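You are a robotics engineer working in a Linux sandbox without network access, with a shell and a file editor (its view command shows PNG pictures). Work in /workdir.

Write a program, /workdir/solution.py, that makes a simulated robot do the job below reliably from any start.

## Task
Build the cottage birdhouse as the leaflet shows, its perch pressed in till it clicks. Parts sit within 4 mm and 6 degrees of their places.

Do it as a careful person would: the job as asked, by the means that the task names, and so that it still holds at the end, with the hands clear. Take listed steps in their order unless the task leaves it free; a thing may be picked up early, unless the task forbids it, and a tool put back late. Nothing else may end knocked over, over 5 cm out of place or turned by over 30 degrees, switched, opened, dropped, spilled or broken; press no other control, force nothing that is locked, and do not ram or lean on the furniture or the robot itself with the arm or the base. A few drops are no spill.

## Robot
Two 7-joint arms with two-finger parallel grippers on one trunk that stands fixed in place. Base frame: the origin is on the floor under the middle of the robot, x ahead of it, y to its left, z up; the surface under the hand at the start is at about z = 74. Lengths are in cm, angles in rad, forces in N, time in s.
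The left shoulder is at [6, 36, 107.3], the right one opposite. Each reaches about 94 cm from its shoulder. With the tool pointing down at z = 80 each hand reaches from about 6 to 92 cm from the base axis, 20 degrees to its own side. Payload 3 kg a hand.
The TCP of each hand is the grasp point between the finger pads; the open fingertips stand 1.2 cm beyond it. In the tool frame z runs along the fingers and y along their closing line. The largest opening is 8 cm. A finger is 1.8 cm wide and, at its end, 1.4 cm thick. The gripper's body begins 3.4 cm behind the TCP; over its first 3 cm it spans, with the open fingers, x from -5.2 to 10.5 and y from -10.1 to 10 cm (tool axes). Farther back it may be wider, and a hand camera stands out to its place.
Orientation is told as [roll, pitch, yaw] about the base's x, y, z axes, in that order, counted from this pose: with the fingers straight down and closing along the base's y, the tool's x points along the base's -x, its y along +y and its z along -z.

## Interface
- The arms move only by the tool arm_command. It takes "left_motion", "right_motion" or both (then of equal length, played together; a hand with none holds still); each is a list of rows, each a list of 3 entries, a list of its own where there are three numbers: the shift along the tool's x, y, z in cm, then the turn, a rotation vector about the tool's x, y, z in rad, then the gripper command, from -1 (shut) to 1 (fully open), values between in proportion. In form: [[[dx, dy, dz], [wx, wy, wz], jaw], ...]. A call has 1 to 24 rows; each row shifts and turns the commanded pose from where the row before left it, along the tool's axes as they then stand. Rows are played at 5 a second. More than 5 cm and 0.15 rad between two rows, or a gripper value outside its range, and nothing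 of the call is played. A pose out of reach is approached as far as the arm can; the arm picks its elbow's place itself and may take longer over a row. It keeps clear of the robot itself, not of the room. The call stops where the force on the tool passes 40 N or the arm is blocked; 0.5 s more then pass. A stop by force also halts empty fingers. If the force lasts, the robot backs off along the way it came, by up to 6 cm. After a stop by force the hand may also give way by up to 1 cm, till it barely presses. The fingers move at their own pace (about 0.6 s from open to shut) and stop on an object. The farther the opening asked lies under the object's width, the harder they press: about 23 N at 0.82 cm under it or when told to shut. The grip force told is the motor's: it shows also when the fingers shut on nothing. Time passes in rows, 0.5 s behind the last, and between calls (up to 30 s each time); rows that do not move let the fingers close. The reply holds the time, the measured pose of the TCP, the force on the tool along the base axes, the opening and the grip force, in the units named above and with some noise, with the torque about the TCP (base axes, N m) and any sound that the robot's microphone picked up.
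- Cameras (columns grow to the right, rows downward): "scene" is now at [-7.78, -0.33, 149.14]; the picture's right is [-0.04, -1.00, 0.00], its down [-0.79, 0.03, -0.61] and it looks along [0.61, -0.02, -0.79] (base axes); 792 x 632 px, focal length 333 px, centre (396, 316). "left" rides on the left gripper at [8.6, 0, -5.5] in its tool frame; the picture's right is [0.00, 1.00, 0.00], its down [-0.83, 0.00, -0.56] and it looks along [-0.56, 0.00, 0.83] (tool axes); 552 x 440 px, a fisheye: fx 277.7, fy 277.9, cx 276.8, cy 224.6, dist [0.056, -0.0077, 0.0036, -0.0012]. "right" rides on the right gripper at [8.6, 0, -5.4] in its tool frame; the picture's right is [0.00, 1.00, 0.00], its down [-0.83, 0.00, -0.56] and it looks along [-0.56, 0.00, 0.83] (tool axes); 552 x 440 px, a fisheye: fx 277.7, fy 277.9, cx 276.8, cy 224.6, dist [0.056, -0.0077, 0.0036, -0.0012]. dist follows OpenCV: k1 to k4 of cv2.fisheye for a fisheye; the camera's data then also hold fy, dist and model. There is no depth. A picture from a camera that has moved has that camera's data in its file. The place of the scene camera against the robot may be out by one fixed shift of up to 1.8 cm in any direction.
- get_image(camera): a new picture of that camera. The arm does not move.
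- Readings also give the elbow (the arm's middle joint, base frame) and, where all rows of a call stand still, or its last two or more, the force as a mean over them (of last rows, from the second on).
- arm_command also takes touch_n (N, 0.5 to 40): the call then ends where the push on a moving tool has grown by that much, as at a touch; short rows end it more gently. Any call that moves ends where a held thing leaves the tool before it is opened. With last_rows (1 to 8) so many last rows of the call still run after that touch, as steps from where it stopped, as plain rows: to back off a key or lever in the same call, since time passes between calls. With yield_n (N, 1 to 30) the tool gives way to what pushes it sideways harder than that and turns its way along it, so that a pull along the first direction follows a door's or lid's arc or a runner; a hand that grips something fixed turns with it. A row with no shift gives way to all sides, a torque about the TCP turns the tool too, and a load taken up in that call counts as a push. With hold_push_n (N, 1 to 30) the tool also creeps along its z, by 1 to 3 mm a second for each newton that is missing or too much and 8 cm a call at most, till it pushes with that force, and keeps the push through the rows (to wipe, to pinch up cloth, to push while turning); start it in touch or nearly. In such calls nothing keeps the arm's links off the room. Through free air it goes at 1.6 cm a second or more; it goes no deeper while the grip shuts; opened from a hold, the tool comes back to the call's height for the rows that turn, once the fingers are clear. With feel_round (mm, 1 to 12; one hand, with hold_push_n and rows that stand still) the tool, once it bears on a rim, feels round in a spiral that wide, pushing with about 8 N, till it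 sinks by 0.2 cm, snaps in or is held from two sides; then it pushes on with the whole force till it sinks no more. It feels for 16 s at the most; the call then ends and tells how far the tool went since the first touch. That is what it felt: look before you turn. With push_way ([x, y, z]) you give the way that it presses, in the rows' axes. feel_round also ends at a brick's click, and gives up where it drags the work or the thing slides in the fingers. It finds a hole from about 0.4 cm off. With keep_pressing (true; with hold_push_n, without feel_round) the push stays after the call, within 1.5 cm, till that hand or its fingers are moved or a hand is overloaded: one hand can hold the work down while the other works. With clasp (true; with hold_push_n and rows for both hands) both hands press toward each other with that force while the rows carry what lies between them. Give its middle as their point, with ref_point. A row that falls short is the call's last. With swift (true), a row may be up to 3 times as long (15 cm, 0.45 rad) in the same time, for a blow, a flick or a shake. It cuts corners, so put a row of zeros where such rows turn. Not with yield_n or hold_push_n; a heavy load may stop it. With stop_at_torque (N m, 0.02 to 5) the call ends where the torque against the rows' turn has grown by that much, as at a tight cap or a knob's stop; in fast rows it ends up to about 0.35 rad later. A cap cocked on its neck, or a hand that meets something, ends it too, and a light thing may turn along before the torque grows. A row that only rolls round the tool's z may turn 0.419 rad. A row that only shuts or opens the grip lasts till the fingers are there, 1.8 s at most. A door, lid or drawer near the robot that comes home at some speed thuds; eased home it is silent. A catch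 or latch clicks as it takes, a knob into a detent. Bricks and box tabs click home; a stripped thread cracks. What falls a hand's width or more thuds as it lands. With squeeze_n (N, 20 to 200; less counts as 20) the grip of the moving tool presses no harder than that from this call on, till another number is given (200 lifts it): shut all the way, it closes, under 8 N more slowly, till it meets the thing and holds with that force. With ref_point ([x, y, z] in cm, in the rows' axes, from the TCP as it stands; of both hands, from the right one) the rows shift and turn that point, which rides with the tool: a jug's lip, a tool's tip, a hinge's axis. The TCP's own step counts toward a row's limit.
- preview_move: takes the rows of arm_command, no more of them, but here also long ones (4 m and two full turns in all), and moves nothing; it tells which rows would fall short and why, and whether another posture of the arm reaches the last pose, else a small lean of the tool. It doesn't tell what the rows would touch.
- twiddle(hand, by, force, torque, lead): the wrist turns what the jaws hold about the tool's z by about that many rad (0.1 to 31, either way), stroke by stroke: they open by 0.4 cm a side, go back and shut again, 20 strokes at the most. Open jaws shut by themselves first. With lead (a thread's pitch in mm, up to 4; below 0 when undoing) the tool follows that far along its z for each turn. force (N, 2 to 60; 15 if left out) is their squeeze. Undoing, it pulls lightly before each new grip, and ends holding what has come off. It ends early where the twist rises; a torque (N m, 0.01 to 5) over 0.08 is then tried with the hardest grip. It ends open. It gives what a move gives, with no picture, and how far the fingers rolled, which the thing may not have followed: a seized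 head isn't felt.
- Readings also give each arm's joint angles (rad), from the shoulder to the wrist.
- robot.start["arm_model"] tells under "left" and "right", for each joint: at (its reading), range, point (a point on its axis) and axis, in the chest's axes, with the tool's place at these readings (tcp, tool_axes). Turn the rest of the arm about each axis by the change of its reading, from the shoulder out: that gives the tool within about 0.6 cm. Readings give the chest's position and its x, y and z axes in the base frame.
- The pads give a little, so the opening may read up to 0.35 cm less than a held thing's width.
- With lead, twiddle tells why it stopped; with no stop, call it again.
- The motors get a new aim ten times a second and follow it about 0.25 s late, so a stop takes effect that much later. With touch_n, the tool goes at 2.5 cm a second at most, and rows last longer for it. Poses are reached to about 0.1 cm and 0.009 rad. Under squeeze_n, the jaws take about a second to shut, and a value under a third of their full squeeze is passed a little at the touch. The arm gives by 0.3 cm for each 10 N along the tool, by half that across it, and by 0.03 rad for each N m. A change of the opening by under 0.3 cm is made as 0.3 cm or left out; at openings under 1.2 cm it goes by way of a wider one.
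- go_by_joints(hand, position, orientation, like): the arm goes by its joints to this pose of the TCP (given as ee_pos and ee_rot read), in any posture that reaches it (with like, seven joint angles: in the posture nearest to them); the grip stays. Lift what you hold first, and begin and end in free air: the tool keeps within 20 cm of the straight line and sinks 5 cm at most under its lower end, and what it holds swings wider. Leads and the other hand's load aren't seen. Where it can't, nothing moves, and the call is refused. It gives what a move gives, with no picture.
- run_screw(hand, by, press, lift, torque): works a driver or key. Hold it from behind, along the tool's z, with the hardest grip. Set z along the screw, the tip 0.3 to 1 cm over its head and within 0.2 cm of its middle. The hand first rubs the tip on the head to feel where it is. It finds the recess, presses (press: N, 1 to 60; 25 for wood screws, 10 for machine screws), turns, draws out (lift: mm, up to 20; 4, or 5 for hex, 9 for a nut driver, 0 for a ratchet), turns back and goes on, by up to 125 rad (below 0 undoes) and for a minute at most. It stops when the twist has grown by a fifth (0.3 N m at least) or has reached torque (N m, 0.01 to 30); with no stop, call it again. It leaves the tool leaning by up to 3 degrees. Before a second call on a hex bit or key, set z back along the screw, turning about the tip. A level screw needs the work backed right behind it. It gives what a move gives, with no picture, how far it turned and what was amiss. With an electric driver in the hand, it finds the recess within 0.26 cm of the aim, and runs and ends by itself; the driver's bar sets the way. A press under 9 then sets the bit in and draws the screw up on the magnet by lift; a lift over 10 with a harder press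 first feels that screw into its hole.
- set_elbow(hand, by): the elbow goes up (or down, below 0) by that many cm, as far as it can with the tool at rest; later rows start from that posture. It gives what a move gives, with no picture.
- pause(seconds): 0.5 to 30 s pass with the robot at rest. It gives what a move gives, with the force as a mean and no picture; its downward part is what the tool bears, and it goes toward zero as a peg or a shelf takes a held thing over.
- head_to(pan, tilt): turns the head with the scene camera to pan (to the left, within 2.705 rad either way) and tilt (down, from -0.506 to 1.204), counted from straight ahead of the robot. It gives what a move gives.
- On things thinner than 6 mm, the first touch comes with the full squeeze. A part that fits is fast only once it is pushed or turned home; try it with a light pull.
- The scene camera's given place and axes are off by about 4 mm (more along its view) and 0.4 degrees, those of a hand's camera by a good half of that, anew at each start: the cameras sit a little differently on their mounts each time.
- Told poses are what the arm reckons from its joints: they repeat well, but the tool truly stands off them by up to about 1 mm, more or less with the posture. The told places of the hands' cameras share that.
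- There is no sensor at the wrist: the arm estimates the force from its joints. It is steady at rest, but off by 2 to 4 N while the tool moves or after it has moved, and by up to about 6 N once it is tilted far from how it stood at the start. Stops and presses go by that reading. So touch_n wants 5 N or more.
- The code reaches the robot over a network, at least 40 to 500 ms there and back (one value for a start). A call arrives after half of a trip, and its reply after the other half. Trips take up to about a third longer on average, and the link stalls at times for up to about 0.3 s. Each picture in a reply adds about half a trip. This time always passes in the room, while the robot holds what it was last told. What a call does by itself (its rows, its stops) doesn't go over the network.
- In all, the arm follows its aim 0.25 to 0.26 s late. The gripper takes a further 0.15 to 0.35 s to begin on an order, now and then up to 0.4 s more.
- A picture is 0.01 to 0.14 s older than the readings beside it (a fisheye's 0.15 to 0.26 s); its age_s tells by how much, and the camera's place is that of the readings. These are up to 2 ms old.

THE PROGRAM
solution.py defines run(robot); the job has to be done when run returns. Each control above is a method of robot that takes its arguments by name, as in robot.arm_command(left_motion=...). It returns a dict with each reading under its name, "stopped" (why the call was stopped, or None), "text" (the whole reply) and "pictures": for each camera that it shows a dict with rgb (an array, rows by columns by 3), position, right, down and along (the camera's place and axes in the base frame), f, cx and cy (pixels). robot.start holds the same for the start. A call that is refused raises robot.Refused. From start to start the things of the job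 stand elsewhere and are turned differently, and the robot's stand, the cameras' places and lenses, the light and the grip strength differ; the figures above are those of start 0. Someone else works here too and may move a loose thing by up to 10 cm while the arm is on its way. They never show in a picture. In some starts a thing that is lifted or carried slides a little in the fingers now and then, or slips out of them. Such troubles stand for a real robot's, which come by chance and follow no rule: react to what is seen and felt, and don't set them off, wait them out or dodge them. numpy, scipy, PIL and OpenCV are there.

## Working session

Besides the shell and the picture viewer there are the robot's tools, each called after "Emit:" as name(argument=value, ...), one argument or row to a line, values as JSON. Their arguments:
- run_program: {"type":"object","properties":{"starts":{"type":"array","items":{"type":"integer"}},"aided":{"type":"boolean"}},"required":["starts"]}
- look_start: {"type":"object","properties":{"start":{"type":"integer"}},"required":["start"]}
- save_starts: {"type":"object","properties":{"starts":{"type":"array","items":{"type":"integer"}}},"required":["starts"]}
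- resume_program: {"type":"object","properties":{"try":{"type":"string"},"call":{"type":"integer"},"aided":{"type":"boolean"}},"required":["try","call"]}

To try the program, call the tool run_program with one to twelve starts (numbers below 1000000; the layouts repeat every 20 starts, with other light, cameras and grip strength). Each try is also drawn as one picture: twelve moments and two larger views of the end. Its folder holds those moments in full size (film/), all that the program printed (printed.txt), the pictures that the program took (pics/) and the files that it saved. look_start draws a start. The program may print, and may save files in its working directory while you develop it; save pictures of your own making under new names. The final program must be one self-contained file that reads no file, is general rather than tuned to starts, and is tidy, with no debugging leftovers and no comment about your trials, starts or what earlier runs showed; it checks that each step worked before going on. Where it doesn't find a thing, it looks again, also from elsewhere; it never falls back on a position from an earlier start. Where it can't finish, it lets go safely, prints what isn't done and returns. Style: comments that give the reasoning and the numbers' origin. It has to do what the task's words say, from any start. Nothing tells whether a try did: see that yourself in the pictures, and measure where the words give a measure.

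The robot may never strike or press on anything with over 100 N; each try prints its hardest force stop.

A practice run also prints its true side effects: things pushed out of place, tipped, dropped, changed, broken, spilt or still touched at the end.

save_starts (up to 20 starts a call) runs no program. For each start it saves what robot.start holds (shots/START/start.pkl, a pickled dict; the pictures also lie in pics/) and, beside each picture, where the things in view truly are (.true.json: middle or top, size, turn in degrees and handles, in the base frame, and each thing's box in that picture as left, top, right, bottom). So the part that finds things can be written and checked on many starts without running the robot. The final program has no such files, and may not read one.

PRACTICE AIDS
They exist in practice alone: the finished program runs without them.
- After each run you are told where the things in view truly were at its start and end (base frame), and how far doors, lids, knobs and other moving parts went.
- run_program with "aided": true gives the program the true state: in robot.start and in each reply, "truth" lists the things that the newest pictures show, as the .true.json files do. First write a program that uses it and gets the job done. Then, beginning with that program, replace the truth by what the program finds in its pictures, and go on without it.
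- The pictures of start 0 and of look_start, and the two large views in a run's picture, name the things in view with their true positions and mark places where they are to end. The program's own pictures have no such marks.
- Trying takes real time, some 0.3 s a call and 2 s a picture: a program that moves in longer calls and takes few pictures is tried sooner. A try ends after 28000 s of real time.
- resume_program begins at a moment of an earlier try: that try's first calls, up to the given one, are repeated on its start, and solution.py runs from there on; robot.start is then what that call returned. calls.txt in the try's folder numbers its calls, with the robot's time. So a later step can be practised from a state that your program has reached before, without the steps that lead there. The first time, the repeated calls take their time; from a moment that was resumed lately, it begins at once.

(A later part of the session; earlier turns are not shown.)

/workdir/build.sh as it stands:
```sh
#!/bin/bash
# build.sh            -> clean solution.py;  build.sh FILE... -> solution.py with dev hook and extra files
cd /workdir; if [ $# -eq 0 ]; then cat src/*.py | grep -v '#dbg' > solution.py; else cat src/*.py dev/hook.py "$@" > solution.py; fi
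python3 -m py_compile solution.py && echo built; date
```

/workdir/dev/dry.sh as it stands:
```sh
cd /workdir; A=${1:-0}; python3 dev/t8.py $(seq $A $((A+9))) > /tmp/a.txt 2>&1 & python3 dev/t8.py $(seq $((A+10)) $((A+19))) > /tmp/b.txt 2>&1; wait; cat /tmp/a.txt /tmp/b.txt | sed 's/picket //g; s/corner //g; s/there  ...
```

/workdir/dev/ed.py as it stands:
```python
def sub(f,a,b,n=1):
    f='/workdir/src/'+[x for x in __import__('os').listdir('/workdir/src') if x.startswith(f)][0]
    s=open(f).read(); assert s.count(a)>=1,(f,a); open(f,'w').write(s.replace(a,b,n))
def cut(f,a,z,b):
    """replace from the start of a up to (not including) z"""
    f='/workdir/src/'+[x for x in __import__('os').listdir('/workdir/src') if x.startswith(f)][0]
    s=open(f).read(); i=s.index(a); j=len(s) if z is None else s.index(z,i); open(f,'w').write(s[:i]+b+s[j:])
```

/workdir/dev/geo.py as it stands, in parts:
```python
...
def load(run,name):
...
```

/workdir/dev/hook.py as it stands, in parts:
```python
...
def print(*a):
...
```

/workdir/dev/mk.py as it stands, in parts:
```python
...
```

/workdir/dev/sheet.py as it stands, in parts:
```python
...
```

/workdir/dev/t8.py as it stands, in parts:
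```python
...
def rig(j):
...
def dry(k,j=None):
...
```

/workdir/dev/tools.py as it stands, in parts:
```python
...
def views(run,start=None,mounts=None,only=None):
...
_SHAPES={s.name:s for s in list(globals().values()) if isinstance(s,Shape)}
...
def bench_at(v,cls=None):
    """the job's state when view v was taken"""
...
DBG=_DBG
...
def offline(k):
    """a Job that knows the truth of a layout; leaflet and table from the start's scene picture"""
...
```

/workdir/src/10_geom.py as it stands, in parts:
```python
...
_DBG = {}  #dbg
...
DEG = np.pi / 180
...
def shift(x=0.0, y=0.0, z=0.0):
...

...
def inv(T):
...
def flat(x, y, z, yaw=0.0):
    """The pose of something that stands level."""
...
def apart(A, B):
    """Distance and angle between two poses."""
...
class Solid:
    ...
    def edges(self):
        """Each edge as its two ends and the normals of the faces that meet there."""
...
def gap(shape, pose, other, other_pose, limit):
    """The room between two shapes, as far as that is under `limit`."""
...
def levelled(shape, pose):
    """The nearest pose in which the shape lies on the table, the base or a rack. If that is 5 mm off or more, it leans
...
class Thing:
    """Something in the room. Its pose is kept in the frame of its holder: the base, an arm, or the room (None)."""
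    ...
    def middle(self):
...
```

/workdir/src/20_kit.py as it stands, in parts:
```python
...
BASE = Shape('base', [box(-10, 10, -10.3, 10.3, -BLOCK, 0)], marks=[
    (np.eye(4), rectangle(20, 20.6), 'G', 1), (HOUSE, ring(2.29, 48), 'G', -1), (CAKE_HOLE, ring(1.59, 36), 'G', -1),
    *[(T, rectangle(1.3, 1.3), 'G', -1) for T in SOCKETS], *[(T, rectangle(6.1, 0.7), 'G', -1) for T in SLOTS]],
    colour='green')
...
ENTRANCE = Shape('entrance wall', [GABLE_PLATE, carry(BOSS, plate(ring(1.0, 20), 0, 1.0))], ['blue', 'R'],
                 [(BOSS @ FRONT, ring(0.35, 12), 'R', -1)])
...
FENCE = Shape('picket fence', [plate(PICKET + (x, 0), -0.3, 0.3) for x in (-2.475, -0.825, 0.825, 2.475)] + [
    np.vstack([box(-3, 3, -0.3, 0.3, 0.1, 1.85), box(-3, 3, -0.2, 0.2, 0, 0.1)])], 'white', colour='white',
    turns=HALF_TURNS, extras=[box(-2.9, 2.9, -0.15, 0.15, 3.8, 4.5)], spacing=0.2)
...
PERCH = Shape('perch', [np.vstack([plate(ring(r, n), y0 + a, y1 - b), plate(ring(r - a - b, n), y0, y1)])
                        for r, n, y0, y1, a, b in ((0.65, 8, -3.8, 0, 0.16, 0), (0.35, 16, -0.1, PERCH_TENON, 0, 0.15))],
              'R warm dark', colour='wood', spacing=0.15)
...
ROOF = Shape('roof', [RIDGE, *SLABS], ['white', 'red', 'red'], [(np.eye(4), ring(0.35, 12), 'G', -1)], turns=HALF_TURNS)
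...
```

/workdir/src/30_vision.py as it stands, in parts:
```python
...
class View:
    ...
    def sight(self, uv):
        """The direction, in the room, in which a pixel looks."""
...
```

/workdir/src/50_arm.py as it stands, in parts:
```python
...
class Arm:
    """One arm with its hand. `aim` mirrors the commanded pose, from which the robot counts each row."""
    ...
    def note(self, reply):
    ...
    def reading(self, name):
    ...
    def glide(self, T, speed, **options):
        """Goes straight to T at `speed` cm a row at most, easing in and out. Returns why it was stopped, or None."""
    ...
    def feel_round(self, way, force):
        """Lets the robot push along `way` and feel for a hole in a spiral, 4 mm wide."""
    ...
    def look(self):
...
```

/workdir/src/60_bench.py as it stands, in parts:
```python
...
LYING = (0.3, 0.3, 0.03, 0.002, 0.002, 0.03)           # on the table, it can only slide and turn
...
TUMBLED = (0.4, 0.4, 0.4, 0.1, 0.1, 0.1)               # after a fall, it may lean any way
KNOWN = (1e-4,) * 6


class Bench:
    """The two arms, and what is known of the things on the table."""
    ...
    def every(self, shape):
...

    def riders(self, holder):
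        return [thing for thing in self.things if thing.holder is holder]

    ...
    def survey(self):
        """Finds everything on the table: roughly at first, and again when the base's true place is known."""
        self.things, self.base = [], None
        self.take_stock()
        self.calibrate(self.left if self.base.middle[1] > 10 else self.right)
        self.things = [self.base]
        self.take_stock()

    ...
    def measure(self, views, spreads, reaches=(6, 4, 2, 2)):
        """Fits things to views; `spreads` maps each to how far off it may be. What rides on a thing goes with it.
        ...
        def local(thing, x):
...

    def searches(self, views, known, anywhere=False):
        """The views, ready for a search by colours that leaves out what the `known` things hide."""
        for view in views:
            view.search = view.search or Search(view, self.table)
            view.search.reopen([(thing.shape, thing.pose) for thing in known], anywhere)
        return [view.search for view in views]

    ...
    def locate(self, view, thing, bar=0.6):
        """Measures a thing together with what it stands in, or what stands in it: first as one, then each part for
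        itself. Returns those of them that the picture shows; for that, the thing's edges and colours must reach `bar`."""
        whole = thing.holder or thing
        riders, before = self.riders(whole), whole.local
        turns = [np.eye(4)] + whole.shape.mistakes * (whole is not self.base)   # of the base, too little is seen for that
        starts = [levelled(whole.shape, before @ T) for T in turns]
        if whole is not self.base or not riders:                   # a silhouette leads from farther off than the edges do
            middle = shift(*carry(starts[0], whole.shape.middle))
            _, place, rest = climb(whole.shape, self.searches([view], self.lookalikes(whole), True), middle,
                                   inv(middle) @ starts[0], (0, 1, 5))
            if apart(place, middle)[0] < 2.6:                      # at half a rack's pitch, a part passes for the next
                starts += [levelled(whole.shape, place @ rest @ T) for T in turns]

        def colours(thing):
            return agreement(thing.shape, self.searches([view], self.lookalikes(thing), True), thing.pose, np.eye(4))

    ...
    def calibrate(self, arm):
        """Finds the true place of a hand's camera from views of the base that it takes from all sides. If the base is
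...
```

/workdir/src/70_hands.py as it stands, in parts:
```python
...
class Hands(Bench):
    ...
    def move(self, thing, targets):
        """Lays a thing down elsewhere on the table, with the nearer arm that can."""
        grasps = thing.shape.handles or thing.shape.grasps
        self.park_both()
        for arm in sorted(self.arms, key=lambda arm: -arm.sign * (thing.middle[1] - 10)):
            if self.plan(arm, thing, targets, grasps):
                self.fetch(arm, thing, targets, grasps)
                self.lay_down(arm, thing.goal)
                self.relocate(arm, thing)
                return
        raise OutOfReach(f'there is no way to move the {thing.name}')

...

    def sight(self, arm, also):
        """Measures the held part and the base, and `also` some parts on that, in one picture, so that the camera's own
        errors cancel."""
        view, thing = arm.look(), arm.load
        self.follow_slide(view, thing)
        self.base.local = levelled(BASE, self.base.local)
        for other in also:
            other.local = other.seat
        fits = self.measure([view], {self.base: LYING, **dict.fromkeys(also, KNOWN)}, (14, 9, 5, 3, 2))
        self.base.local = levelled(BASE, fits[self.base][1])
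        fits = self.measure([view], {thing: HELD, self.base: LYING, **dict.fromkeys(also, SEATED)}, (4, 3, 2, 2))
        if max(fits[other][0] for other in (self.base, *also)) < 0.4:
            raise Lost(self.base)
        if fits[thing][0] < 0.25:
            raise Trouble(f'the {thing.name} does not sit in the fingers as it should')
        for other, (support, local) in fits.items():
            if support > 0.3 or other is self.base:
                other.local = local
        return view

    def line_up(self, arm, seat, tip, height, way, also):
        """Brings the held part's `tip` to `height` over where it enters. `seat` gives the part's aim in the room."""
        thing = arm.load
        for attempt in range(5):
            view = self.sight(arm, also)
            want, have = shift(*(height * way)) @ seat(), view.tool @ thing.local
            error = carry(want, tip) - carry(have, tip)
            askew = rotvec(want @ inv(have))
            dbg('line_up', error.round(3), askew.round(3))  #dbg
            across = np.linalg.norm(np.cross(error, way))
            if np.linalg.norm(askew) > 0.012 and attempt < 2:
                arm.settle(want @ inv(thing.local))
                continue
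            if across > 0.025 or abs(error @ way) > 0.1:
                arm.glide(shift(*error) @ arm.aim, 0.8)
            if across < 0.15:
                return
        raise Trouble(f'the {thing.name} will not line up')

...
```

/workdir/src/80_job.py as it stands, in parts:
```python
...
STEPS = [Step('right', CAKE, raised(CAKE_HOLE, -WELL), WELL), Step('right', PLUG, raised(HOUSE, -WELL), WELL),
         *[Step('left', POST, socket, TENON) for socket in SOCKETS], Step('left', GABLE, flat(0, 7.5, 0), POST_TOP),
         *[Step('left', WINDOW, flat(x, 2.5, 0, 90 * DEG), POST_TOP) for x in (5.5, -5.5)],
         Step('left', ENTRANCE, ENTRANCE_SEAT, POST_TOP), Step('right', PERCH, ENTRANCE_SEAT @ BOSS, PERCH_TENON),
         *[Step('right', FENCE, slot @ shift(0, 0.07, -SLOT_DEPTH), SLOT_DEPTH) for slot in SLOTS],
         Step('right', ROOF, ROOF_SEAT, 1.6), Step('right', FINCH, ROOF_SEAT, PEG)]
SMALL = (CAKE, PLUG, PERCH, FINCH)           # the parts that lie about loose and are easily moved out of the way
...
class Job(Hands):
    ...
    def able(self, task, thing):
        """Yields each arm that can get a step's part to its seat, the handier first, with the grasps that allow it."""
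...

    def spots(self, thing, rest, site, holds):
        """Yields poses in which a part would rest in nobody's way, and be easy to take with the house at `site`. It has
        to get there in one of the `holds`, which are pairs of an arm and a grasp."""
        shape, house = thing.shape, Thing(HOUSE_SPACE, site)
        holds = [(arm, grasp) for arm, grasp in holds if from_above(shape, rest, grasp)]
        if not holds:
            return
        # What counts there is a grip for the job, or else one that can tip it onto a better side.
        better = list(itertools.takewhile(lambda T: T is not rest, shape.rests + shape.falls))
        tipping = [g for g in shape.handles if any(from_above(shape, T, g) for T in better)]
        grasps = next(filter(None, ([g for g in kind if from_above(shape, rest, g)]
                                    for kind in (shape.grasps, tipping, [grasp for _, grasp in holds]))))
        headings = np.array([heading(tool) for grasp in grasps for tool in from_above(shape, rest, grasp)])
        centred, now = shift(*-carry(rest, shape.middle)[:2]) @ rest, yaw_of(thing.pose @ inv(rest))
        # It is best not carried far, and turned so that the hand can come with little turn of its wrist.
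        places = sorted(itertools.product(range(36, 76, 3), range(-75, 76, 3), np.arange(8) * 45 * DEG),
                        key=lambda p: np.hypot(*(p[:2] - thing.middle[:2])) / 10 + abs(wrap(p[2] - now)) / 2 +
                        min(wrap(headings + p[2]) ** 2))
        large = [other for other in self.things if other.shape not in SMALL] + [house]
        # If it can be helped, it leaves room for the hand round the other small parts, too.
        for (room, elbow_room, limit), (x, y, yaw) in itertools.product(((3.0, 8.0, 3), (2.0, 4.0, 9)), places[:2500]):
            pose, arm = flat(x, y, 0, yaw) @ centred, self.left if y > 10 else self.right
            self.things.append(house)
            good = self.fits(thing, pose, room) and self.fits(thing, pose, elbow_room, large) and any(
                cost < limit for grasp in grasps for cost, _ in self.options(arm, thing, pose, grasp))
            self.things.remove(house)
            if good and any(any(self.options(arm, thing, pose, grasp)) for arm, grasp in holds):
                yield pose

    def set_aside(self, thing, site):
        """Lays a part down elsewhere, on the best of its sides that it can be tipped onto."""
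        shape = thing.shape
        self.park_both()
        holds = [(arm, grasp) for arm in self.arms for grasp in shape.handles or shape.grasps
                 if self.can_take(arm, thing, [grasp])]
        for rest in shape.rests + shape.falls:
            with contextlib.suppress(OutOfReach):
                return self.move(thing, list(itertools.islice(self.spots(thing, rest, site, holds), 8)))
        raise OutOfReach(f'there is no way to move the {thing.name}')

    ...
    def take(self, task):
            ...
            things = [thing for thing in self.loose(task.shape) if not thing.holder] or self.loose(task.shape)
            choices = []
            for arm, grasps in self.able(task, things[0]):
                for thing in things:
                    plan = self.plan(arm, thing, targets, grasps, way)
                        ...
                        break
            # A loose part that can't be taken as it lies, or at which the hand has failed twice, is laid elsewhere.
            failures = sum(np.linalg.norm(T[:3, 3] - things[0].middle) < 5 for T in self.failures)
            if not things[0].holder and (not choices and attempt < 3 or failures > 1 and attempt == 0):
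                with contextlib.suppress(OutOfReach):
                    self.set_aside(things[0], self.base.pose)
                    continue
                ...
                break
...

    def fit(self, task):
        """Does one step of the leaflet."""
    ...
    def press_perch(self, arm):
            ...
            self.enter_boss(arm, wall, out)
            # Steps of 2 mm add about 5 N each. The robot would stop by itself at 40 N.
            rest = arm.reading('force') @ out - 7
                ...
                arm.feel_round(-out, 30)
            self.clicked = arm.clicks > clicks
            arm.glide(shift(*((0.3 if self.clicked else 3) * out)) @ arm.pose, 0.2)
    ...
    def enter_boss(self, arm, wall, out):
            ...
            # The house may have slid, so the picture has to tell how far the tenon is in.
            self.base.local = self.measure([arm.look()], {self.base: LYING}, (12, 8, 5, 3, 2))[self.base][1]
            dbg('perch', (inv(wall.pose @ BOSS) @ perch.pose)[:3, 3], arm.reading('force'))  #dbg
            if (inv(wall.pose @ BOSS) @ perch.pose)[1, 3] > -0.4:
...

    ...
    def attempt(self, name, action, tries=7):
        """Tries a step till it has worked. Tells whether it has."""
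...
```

```bash
cd /workdir; cat > /tmp/s4.py <<'E'
import glob,re,collections,numpy as np
S=collections.defaultdict(list)
for f in sorted(glob.glob('/workdir/runs/029_start*/log.txt')+glob.glob('/workdir/runs/03[0-9]_start*/log.txt')):
    lines=open(f).read().split('\n'); first=False
    for l in lines:
        if l.startswith('=='): step=re.sub(r' \d$','',l[3:].split(' call')[0])
        if '. width' in l: first=True
        m=re.match(r'   \. fit (\d+) \| ([a-z ]+) ([\d.]+) [^|]*\| base ([\d.]+)',l)
        if m and m[2]!='base':
            su=[float(x) for x in re.findall(r'\| [a-z ]+ ([\d.]+)',l)][1:]
            S[step,first].append(max(su)); first=False
for k,v in S.items(): print(k,len(v),np.sort(v)[:6],np.median(v))
E
python3 /tmp/s4.py
python3 - <<'E'
exec(open('/workdir/dev/ed.py').read())
sub('60','''KNOWN = (1e-4,) * 6
''','''KNOWN = (1e-4,) * 6
# The perch's press slides the house to its rear by up to 2 cm. A fit finds its way from about 1 cm off.
SLIPS = [shift(x, y) for y in (0, 0.8, 1.6, 2.4, -0.8, -1.6) for x in (0, 1, -1)]
''')
sub('60','''    def searches(self, views, known, anywhere=False):
''','''    def follow_base(self, view, riders):
        """Notes if the base has slid. Its slots then pass for its front edge, so a middling fit is begun again round
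        about; but only a good one that is clearly better counts."""
        start, fits = levelled(BASE, self.base.local), []
        for self.base.local in (start @ slip for slip in SLIPS):
            fits.append(self.measure([view], {self.base: LYING, **dict.fromkeys(riders, KNOWN)},
                                     (14, 9, 5, 3, 2))[self.base])
            if fits[-1][0] > 0.9 or fits[0][0] == 0:               # it is plain to see, or not in the picture at all
                break
        support, pose = max(fits, key=lambda fit: fit[0])
        _DBG['base'] = fits  #dbg
        len(fits) > 1 and support > max(fits[0][0] + 0.12, 0.7) and dbg('base slid', round(fits[0][0], 2), round(support, 2), (inv(start) @ pose)[:2, 3])  #dbg
        self.base.local = levelled(BASE, pose if support > max(fits[0][0] + 0.12, 0.7) else fits[0][1])

    def searches(self, views, known, anywhere=False):
''')
E
cat > /tmp/q2.py <<'E'
exec(open('/workdir/dev/tools.py').read())
def dbg(*a): pass
rng=np.random.default_rng(0)
for spec in sys.argv[1:]:
    run,start=map(int,spec.split(':')); V=views(run,start); out=[]
    for v in V:
        b=bench_at(v)
        if not b.base or not any(t.shape is ENTRANCE for t in b.riders(b.base)): continue
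        if np.linalg.norm(v.tool[:2,3]-b.base.middle[:2])>14: continue
        tr=[t for t in v.log['truth'] or [] if 'base' in t['name']]
        if not tr: continue
        c=np.array(tr[0]['centre'][:2]); b0=b.base.local.copy(); load=v.arm.load
        if load and load.shape not in (PERCH,FENCE): continue
        if any(t.shape is ROOF for t in b.riders(b.base)): continue
        res=[]
        for d in ((0,0),(rng.normal(0,.3),-rng.uniform(.8,2.2))):
            b.base.local=b0@shift(*d); t0=time.time(); b.follow_base(v,[]); f=DBG['base']
            e=np.linalg.norm(b.base.local[:2,3]-c); res.append('%.2f/%.2f%s'%(f[0][0],max(x[0] for x in f),'' if e<.45 else '!%.1f'%e))
        out.append(f"{v.n}{(load.name[:2] if load else '-')} "+' '.join(res))
    print(spec,' | '.join(out),flush=True)
E
python3 /tmp/q2.py 29:203 29:214 33:242 33:237 34:252 > /tmp/a.txt & python3 /tmp/q2.py 29:216 33:234 37:327 34:243 > /tmp/b.txt; wait; cat /tmp/a.txt /tmp/b.txt
```

```text
('seed cake', True) 51 [0.99 1.   1.   1.   1.   1.  ] 1.0
('seed cake', False) 51 [0.99 0.99 0.99 1.   1.   1.  ] 1.0
('nest plug', True) 51 [1. 1. 1. 1. 1. 1.] 1.0
('nest plug', False) 54 [0.99 0.99 1.   1.   1.   1.  ] 1.0
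('corner post', True) 202 [0.87 0.99 0.99 1.   1.   1.  ] 1.0
('corner post', False) 312 [0.99 0.99 1.   1.   1.   1.  ] 1.0
('gable wall', True) 51 [1. 1. 1. 1. 1. 1.] 1.0
('gable wall', False) 69 [0.98 1.   1.   1.   1.   1.  ] 1.0
('window wall', True) 97 [0.94 0.98 0.99 0.99 0.99 0.99] 1.0
('window wall', False) 139 [0.93 0.93 0.93 0.94 0.94 0.96] 1.0
('entrance wall', True) 48 [1. 1. 1. 1. 1. 1.] 1.0
('entrance wall', False) 61 [1. 1. 1. 1. 1. 1.] 1.0
('perch', True) 47 [0.98 1.   1.   1.   1.   1.  ] 1.0
('perch', False) 89 [0.99 0.99 1.   1.   1.   1.  ] 1.0
('picket fence', True) 94 [0.76 0.79 0.79 0.81 0.81 0.82] 1.0
('picket fence', False) 208 [0.62 0.63 0.64 0.67 0.68 0.71] 0.94
('roof', True) 46 [0.99 1.   1.   1.   1.   1.  ] 1.0
('roof', False) 52 [0.99 1.   1.   1.   1.   1.  ] 1.0
('finch', True) 50 [0.77 0.78 0.78 0.79 0.79 0.79] 0.84
('finch', False) 353 [0.21 0.38 0.41 0.42 0.44 0.45] 0.8
29:203 58- 1.00/1.00 0.77/0.91 | 63pe 1.00/1.00 0.82/1.00 | 64pe 1.00/1.00 0.43/1.00 | 65pe 1.00/1.00 0.50/1.00 | 66pe 1.00/1.00 0.00/0.00!2.2 | 67- 0.85/0.96 0.42/0.94 | 69pi 0.97/0.97 0.55/0.96 | 70pi 0.98/0.98 0.59/0.92 | 71- 1.00/1.00 0.72/0.97 | 73pi 0.99/0.99 0.61/0.94 | 74pi 0.87/0.91 0.44/0.87 | 75- 0.94/0.94 0.70/0.92
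29:214 64- 1.00/1.00 0.79/0.91 | 66pe 1.00/1.00 0.49/0.98 | 67pe 1.00/1.00 0.44/1.00 | 68pe 1.00/1.00 0.35/1.00 | 69pe 1.00/1.00 0.58/1.00 | 70pe 1.00/1.00 0.40/1.00 | 71pe 1.00/1.00 0.44/1.00 | 72pe 1.00/1.00 0.34/1.00 | 73pe 1.00/1.00 0.35/1.00 | 74pe 0.99/0.99 0.00/0.00!1.4 | 75- 0.33/0.88 0.40/0.89 | 77pi 0.96/0.96 0.45/0.97 | 78pi 0.92/0.92 0.54/0.97 | 79- 1.00/1.00 0.68/1.00 | 81pi 0.80/0.80 0.43/0.78 | 82pi 0.65/0.65 0.41/0.75 | 83- 0.93/0.93 0.59/0.83
33:242 64- 1.00/1.00 0.77/0.94 | 66pe 1.00/1.00 0.57/0.91 | 67pe 1.00/1.00 0.58/1.00 | 68pe 1.00/1.00 0.00/0.00!1.7 | 69- 0.89/1.00 0.57/0.87 | 71pi 0.97/0.97 0.53/1.00 | 72pi 1.00/1.00 0.53/0.99 | 73- 0.99/0.99 0.43/0.98 | 75pi 1.00/1.00 0.30/1.00 | 76pi 0.93/0.93 0.38/0.93 | 77- 0.96/0.96 0.70/0.91
33:237 61- 1.00/1.00 0.51/0.88 | 63pe 1.00/1.00 0.58/1.00 | 64pe 1.00/1.00 0.48/1.00 | 65pe 1.00/1.00 0.47/1.00 | 66pe 1.00/1.00 0.00/0.00!2.2 | 67- 0.88/1.00 0.57/0.93 | 68- 0.84/1.00 0.45/0.86 | 70pi 1.00/1.00 0.47/1.00 | 71pi 0.95/0.95 0.55/0.95 | 72- 1.00/1.00 0.59/0.96 | 74pi 0.89/0.89 0.19/0.82 | 75pi 0.85/0.85 0.43/0.85 | 76pi 0.74/0.74 0.52/0.69!1.8 | 77pi 0.83/0.83 0.47/0.83 | 78pi 0.85/0.85 0.79/0.79 | 79- 0.91/0.91 0.65/0.91
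34:252 68- 1.00/1.00 0.48/1.00 | 70pe 1.00/1.00 0.82/1.00 | 71pe 1.00/1.00 1.00/1.00 | 72pe 1.00/1.00 0.49/1.00 | 73pe 1.00/1.00 0.36/1.00 | 74- 1.00/1.00 0.37/0.94 | 76pi 1.00/1.00 0.53/0.97 | 77pi 0.99/0.99 0.45/0.99 | 78pi 0.97/0.97 0.51/0.92 | 79pi 0.99/0.99 0.46/0.94 | 80pi 0.96/0.96 0.51/0.96 | 81pi 0.98/0.98 0.39/0.94 | 82pi 0.99/0.99 0.49/0.99 | 83pi 0.92/0.92 0.50/0.92 | 84pi 0.99/0.99 0.50/0.99 | 85pi 0.97/0.97 0.91/0.91 | 86- 1.00/1.00 0.70/1.00 | 88pi 0.79/0.79 0.47/0.83 | 89pi 0.69/0.69 0.32/0.69!1.7 | 90pi 0.75/0.82 0.34/0.76 | 91pi 0.61/0.70 0.50/0.63!1.7 | 92pi 0.63/0.71 0.48/0.63!1.8 | 93- 1.00/1.00 0.73/0.94
29:216 69- 1.00/1.00 0.76/0.94 | 71pe 1.00/1.00 0.86/1.00 | 72pe 1.00/1.00 0.44/1.00 | 73pe 1.00/1.00 0.48/1.00 | 74pe 1.00/1.00 0.00/0.00!2.1 | 75pe 1.00/1.00 1.00/1.00 | 76pe 1.00/1.00 1.00/1.00 | 77pe 1.00/1.00 0.54/1.00 | 78pe 1.00/1.00 0.47/1.00 | 79pe 1.00/1.00 0.42/1.00 | 80pe 1.00/1.00 0.51/1.00 | 81- 0.96/0.96 0.49/0.92 | 83pi 0.74/0.77 0.52/0.75 | 84pi 0.70/0.73 0.35/0.76 | 85pi 0.72/0.76 0.41/0.77 | 86pi 0.69/0.73 0.33/0.71 | 87pi 0.73/0.77 0.51/0.77 | 88pi 0.75/0.76 0.51/0.74 | 89pi 0.68/0.75 0.43/0.77 | 90- 0.99/0.99 0.66/0.96 | 92pi 0.86/0.86 0.45/0.87 | 93pi 0.78/0.78 0.36/0.81 | 94- 0.89/0.89 0.60/0.91
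33:234 64- 1.00/1.00 0.47/0.94 | 66pe 1.00/1.00 0.51/0.93 | 67pe 1.00/1.00 0.45/1.00 | 68pe 1.00/1.00 0.00/0.00!0.9 | 69- 1.00/1.00 0.41/0.90 | 71pi 1.00/1.00 0.59/1.00 | 72pi 1.00/1.00 0.93/0.93 | 73- 1.00/1.00 0.65/0.97 | 75pi 0.93/0.93 0.44/0.88 | 76pi 0.80/0.80 0.46/0.74 | 77pi 0.77/0.77 0.44/0.77 | 78pi 0.86/0.86 0.32/0.79 | 79pi 0.77/0.77 0.48/0.74 | 80pi 0.85/0.85 0.41/0.84 | 81pi 0.71/0.71 0.48/0.69!1.8 | 82pi 0.77/0.78 0.40/0.71 | 83pi 0.86/0.86 0.43/0.79 | 84pi 0.83/0.83 0.57/0.79 | 85- 0.91/0.91 0.67/0.93
37:327 90- 1.00/1.00 0.58/0.91 | 92pe 1.00/1.00 0.61/0.98 | 93pe 1.00/1.00 0.54/1.00 | 94pe 1.00/1.00 0.42/1.00 | 95pe 1.00/1.00 0.47/1.00 | 96pe 1.00/1.00 0.50/1.00 | 97pe 1.00/1.00 0.68/1.00 | 98pe 1.00/1.00 0.58/1.00 | 99pe 1.00/1.00 0.48/1.00 | 100pe 1.00/1.00 0.00/0.00!1.7 | 101- 1.00/1.00 0.57/0.91 | 103pi 1.00/1.00 0.62/0.97 | 104pi 0.93/0.93 0.86/0.93 | 105- 0.98/0.98 0.63/0.97
34:243 80- 1.00/1.00 0.44/1.00 | 82pe 1.00/1.00 0.82/0.90 | 83pe 1.00/1.00 1.00/1.00 | 84pe 1.00/1.00 0.33/1.00 | 85- 1.00/1.00 0.51/0.90 | 87pi 1.00/1.00 0.60/1.00 | 88pi 0.95/0.95 0.53/0.95 | 89- 0.99/0.99 0.68/0.94 | 91pi 0.96/0.96 0.59/0.96 | 92pi 0.83/0.83 0.48/0.82 | 93- 0.86/0.86 0.59/0.85
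```

```bash
cd /workdir; python3 - <<'E'
exec(open('/workdir/dev/ed.py').read())
cut('60','    def follow_base(','    def searches(','''    def follow_base(self, view, riders=()):
        """Notes if the base has slid, with these parts on it. Its slots then pass for its front edge, and bear out up to
        0.7 of the edges. So a middling fit is begun again round about, and yields to a good and clearly better one."""
        start, tries = levelled(BASE, self.base.local), []
        for self.base.local in (start @ slip for slip in SLIPS):
            fits = self.measure([view], {self.base: LYING, **dict.fromkeys(riders, KNOWN)}, (14, 9, 5, 3, 2))
            support, pose = fits[self.base]
            if not tries or support > 0.7:
                tries.append((np.mean([fit[0] for fit in fits.values()]) + 0.12 * (not tries), pose))
            if support > 0.9:
                break
        self.base.local = levelled(BASE, max(tries, key=lambda t: t[0])[1])
        np.argmax([t[0] for t in tries]) and dbg('base slid', np.round([t[0] for t in tries], 2), (inv(start) @ self.base.local)[:2, 3])  #dbg

''')
sub('60','''        if whole is not self.base or not riders:                   # a silhouette leads from farther off than the edges do
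''','''        if whole is self.base and riders:
            self.follow_base(view)
            starts += [whole.local] * (apart(whole.local, before)[0] > 0.3)
        else:                                                      # a silhouette leads from farther off than the edges do
''')
sub('70','''    def sight(self, arm, also):
        """Measures the held part and the base, and `also` some parts on that, in one picture, so that the camera's own
        errors cancel."""''','''    def sight(self, arm, also, bar=0.65):
        """Measures the held part and the base, and `also` some parts on that, in one picture, so that the camera's own
        errors cancel. Unless the base has been sought already, it or one of those parts has to reach `bar`."""''')
sub('70','''        self.base.local = levelled(BASE, self.base.local)
        for other in also:
            other.local = other.seat
        fits = self.measure([view], {self.base: LYING, **dict.fromkeys(also, KNOWN)}, (14, 9, 5, 3, 2))
        self.base.local = levelled(BASE, fits[self.base][1])
''','''        for other in also:
            other.local = other.seat
        self.follow_base(view, also)
''')
sub('70','''(self.base, *also)) < 0.4:''','''(self.base, *also)) < (0.4 if self.base.sought else bar):''')
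sub('70','''            view = self.sight(arm, also)
''','''            view = self.sight(arm, also, 0.4)                      # so close, the part hides much of its seat
''')
sub('80','''            self.base.local = self.measure([arm.look()], {self.base: LYING}, (12, 8, 5, 3, 2))[self.base][1]
''','''            self.follow_base(arm.look())
''')
# hand-over by way of the table
sub('80','''    def spots(self, thing, rest, site, holds):
        """Yields poses in which a part would rest in nobody's way, and be easy to take with the house at `site`. It has
        to get there in one of the `holds`, which are pairs of an arm and a grasp."""''','''    def spots(self, thing, rest, site, holds, takers=()):
        """Yields poses in which a part would rest in nobody's way, and be easy to take with the house at `site`: for the
        nearer arm, or the nearer of the `takers`. It has to get there in one of the `holds`: an arm and a grasp."""''')
sub('80','''(x, y, yaw) in itertools.product(((3.0, 8.0, 3), (2.0, 4.0, 9)), places[:2500]):
            pose, arm = flat(x, y, 0, yaw) @ centred, self.left if y > 10 else self.right
''','''(x, y, yaw) in itertools.product(((3.0, 8.0, 3), (2.0, 4.0, 9)), places):
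            pose, arm = flat(x, y, 0, yaw) @ centred, self.nearest(y, takers)[0]
''')
sub('80','''    def set_aside(self, thing, site):
        """Lays a part down elsewhere, on the best of its sides that it can be tipped onto."""''','''    def set_aside(self, thing, site, takers=()):
        """Lays a part down elsewhere, on the best of its sides that it can be tipped onto."""''')
sub('80','self.spots(thing, rest, site, holds), 8)','self.spots(thing, rest, site, holds, takers), 8)')
sub('80','''            choices = []
            for arm, grasps in self.able(task, things[0]):
''','''            able, choices = dict(self.able(task, things[0])), []
            for arm, grasps in able.items():
''')
sub('80','''            # A loose part that can't be taken as it lies, or at which the hand has failed twice, is laid elsewhere.
''','''            # A loose part that can't be taken as it lies, or at which the hand has failed twice, is laid elsewhere. In
            # that way one arm may also pass it to the other.
''')
sub('80','self.set_aside(things[0], self.base.pose)','self.set_aside(things[0], self.base.pose, able)')
sub('60','''    def riders(self, holder):
''','''    def nearest(self, y, arms=()):
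        """These arms, or both, with the one first that is handier at that y. The right one has a little more to do."""
        return sorted(arms or self.arms, key=lambda arm: -arm.sign * (y - 10))

    def riders(self, holder):
''')
sub('60','self.calibrate(self.left if self.base.middle[1] > 10 else self.right)','self.calibrate(self.nearest(self.base.middle[1])[0])')
sub('70','for arm in sorted(self.arms, key=lambda arm: -arm.sign * (thing.middle[1] - 10)):','for arm in self.nearest(thing.middle[1]):')
E
cat > /tmp/p4.py <<'E'
exec(open('/workdir/dev/t8.py').read().split("if __name__")[0])
j=offline(317)
st=pickle.load(open('/workdir/runs/037_start317/perch419.pkl','rb'))
j.things=[Thing(_SHAPES[n],T) for n,T,_ in st['things']]
ob=lambda h: None if h is None else getattr(j,h) if isinstance(h,str) else j.things[h]
for t,(_,_,h) in zip(j.things,st['things']): t.holder=ob(h)
for t,T in zip(j.things,st['seats']): t.seat=T
j.__dict__.update(st['extra']); j.base=j.every(BASE)[0]; j.least=9; rig(j)
def dbg(*a):
    if a[0]=='plan': print(*a)
for task in STEPS[10:]:
    t=time.time(); print(j.attempt(task.shape.name,lambda:j.fit(task),3),j.used,time.time()-t)
E
python3 /tmp/p4.py
```

```text
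plan perch right 3.3 0 [ 42.169 -65.742  75.604] 45 45
plan perch left 4.6 0 [39.636 15.636 75.601] 45 180
True left 15.831211805343628
plan picket fence right 9.4 2 [ 41.308 -38.78   79.4  ] -178 0
True right 0.9564599990844727
plan picket fence right 9.9 2 [ 46.506 -38.636  79.4  ] -178 0
True right 0.9995934963226318
plan roof right 0.9 0 [ 68.473 -49.732  83.4  ] -33 0
True right 0.3310573101043701
plan finch right 2.8 0 [ 35.216 -33.451  75.6  ] -15 0
plan finch right 2.3 0 [ 43.221 -56.911  75.6  ] 0 150
True right 4.064157962799072
```

```bash
cd /workdir; python3 - <<'E'
exec(open('/workdir/dev/ed.py').read())
cut('80','''            # Steps of 2 mm add about 5 N each.''','''            self.clicked = arm.clicks > clicks''','''            # Steps of 2 mm add up to 3 N each; the robot would stop by itself at 40 N. If nine do not bring the click, the
            # tenon is jammed and would only slide through the fingers, so it is worked round in its hole.
            rest = arm.reading('force') @ out - 7
            for k in range(1, 21):
                if arm.clicks > clicks:
                    break
                if k % 10 and arm.reading('force') @ out - rest < 32:
                    arm.glide(shift(*(-0.2 * out)) @ arm.aim, 0.2)
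                else:
                    arm.feel_round(-out, 30)
                dbg('press', arm.pose[:3, 3], arm.reading('force'), arm.reply[helper.side + '_force'], arm.opening)  #dbg
''')
E
cat > /tmp/x2.py <<'E'
def run(robot):
    L, R = Arm(robot, 'left'), Arm(robot, 'right'); R.jaw = -1
    def show(k):
        r = R.reply
        _bi.print(k, r['right_ee_pos'], r['right_force'], r['left_ee_pos'][0], [l[:160] for l in r['text'].split('\n') if l.startswith(('heard','felt','feel','stopped'))], R.clicks)
    R.note(robot.pause(seconds=0.5))
    for k in range(1, 21):
        if R.clicks: break
        if k % 10: R.glide(shift(0.2, 0, 0) @ R.aim, 0.2)
        else: R.feel_round(X, 30); _bi.print(R.reply['stopped'])
        if k > 7: show(k)
    robot.get_image(camera='right')
E
python3 dev/mk.py /tmp/x2.py
```

```text
built
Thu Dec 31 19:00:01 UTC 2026
```

Emit:
resume_program(
  try="035_start327",
  call=520,
  aided=true,
)

```text
start 327: the program ran to its end; ended at 1148 s after 12 calls; force stops 0; side effects: bh post is still touched; bh post is still touched; bh front is still touched; bh perch is still touched; picture: runs/039_start327/film.png
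truly, at the start (base frame, cm): birdhouse base middle [66.7, 4.7, 75.1], turned -90.0 degrees; nest plug middle [59.7, -48.5, 75.5], turned 77.0 degrees; seed cake middle [46.0, -42.0, 75.5], turned -78.0 degrees; corner post middle [54.8, 38.7, 80.8], turned -69.0 degrees; corner post middle [60.2, 40.8, 80.8], turned -69.0 degrees; corner post middle [65.6, 43.0, 80.8], turned -69.0 degrees; corner post middle [71.0, 45.1, 80.8], turned -69.0 degrees; window wall middle [61.8, 26.1, 80.3], turned -94.0 degrees; window wall middle [67.7, 25.7, 80.3], turned -94.0 degrees; entrance wall middle [73.3, 25.3, 82.9], turned -94.0 degrees; gable wall middle [79.4, 25.0, 82.9], turned -94.0 degrees; picket fence middle [47.3, -25.4, 77.4], turned -76.0 degrees; picket fence middle [52.4, -24.1, 77.4], turned -76.0 degrees; birdhouse roof middle [69.1, -22.3, 79.0], turned 6.0 degrees; carved finch middle [51.3, -5.9, 74.9], turned -119.0 degrees; perch middle [61.9, -9.2, 74.6], turned -107.0 degrees
truly, at the end (base frame, cm): birdhouse base middle [56.8, -0.5, 75.1], turned -90.0 degrees; nest plug middle [59.3, -0.6, 76.3], turned 139.0 degrees; seed cake middle [49.1, -0.5, 76.3], turned 4.0 degrees; corner post middle [64.0, -6.1, 80.9], turned -180.0 degrees; corner post middle [64.1, 4.9, 80.9], turned 179.0 degrees; corner post middle [54.1, -6.0, 80.8], turned 178.0 degrees; corner post middle [54.1, 5.0, 80.8], turned -179.0 degrees; window wall middle [59.0, -6.1, 81.9], turned 179.0 degrees; window wall middle [59.1, 5.0, 81.9], turned 179.0 degrees; entrance wall middle [53.6, -0.5, 84.5], turned -90.0 degrees; gable wall middle [63.9, -0.6, 84.3], turned -90.0 degrees; picket fence middle [47.3, -25.4, 77.4], turned -76.0 degrees; picket fence middle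 [52.4, -24.1, 77.4], turned -76.0 degrees; birdhouse roof middle [69.1, -22.3, 79.0], turned 6.0 degrees; carved finch middle [47.9, 15.0, 74.9], turned -179.0 degrees; perch middle [51.4, -0.5, 82.3], turned -90.0 degrees
8 [49.63, -0.27, 83.46] [-25.0, -0.8, 4.5] 65.79 [] 0
9 [49.72, -0.26, 83.41] [-26.7, -1.0, 3.3] 65.85 [] 0
stopped in row 3 (right hand): it sank and bears again, or is held from two sides; the commanded pose is now the measured one
10 [51.49, -0.52, 83.53] [-4.0, 1.2, 2.8] 66.23 ['heard: snap', 'stopped in row 3 (right hand): it sank and bears again, or is held from two sides; the commanded pose is now the measured one'] 1
```

```bash
cd /workdir; python3 dev/mk.py; bash dev/dry.sh; cat src/*.py | grep -v '#dbg' | awk 'length>122'
```

```text
built
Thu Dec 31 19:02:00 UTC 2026
0: [55. -1.] -90 ['finch'] 7s [window 1: right] [fence 1: left] 
1: [55. -3.] -90 [] 13s [perch: left] 
2: [53. -3.] -90 [] 5s [window 1: right] [perch: left] 
3: [55. -7.] -90 ['finch'] 8s [finch: left] 
4: [53. -1.] -90 ['perch'] 4s 
5: [53. -1.] -90 [] 9s 
6: [53. -1.] -90 ['perch'] 6s 
7: [55. -1.] -90 ['finch', 'perch'] 5s [finch: left] 
8: [53. -1.] -90 ['finch'] 7s [perch: left] 
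9: [57. -3.] -90 [] 8s 
10: [53. -1.] -90 [] 5s 
11: [53. -5.] -90 [] 5s 
12: [53.  3.] -90 ['finch'] 14s 
13: [53. -3.] -90 ['finch', 'perch'] 6s 
14: [53. -5.] -90 ['perch'] 12s 
15: [53. -1.] -90 ['finch', 'perch'] 6s jump [finch: left] 
16: [53. -1.] -90 [] 13s detour 
17: [ 53. -13.] -90 ['perch'] 13s 
18: [53. -1.] -90 ['perch'] 20s (finch slack -0.06) 
19: [53. -1.] -90 [] 6s [perch: left] 
            # Steps of 2 mm add up to 3 N each; the robot would stop by itself at 40 N. If nine do not bring the click, the
```

```bash
cd /workdir; python3 - <<'E'
exec(open('/workdir/dev/ed.py').read())
sub('80','''            # Steps of 2 mm add up to 3 N each; the robot would stop by itself at 40 N. If nine do not bring the click, the
            # tenon is jammed and would only slide through the fingers, so it is worked round in its hole.''','''            # Steps of 2 mm add up to 3 N each; the robot would stop by itself at 40 N. If nine do not bring the click,
            # the perch is jammed and would only slide through the fingers, so it is worked round in its hole.''')
E
python3 dev/mk.py; cat > /tmp/p5.py <<'E'
exec(open('/workdir/dev/t8.py').read().split("if __name__")[0])
for k,x,y in ((3,59,-9),(3,59.3,-9.3),(3,59.7,-9.7),(17,53.3,-13.4),(17,53.7,-13.7),(17,52.5,-13.6)):
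    j=offline(k); cs=j.choose_site
    def forced(j=j,x=x,y=y):
        s=flat(x,y,76.2,-90*DEG); return s,[t for t in j.things if t.shape in SMALL and gap(BASE,s,t.shape,t.pose,1.5)<1.5]
    j.choose_site=forced; dry(k,j)
E
python3 /tmp/p5.py | cut -c1-250
```

```text
built
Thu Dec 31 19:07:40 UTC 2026
3: site [59. -9.] -90 [] 0s [perch: left] 
3: site [59. -9.] -90 [] 0s [perch: left] 
3: site [ 60. -10.] -90 [] 0s [perch: left] 
17: site [ 53. -13.] -90 ['perch'] 0s [perch: left] 
17: site [ 54. -14.] -90 ['perch'] 0s [perch: left] 
17: site [ 52. -14.] -90 ['perch'] 0s 
```

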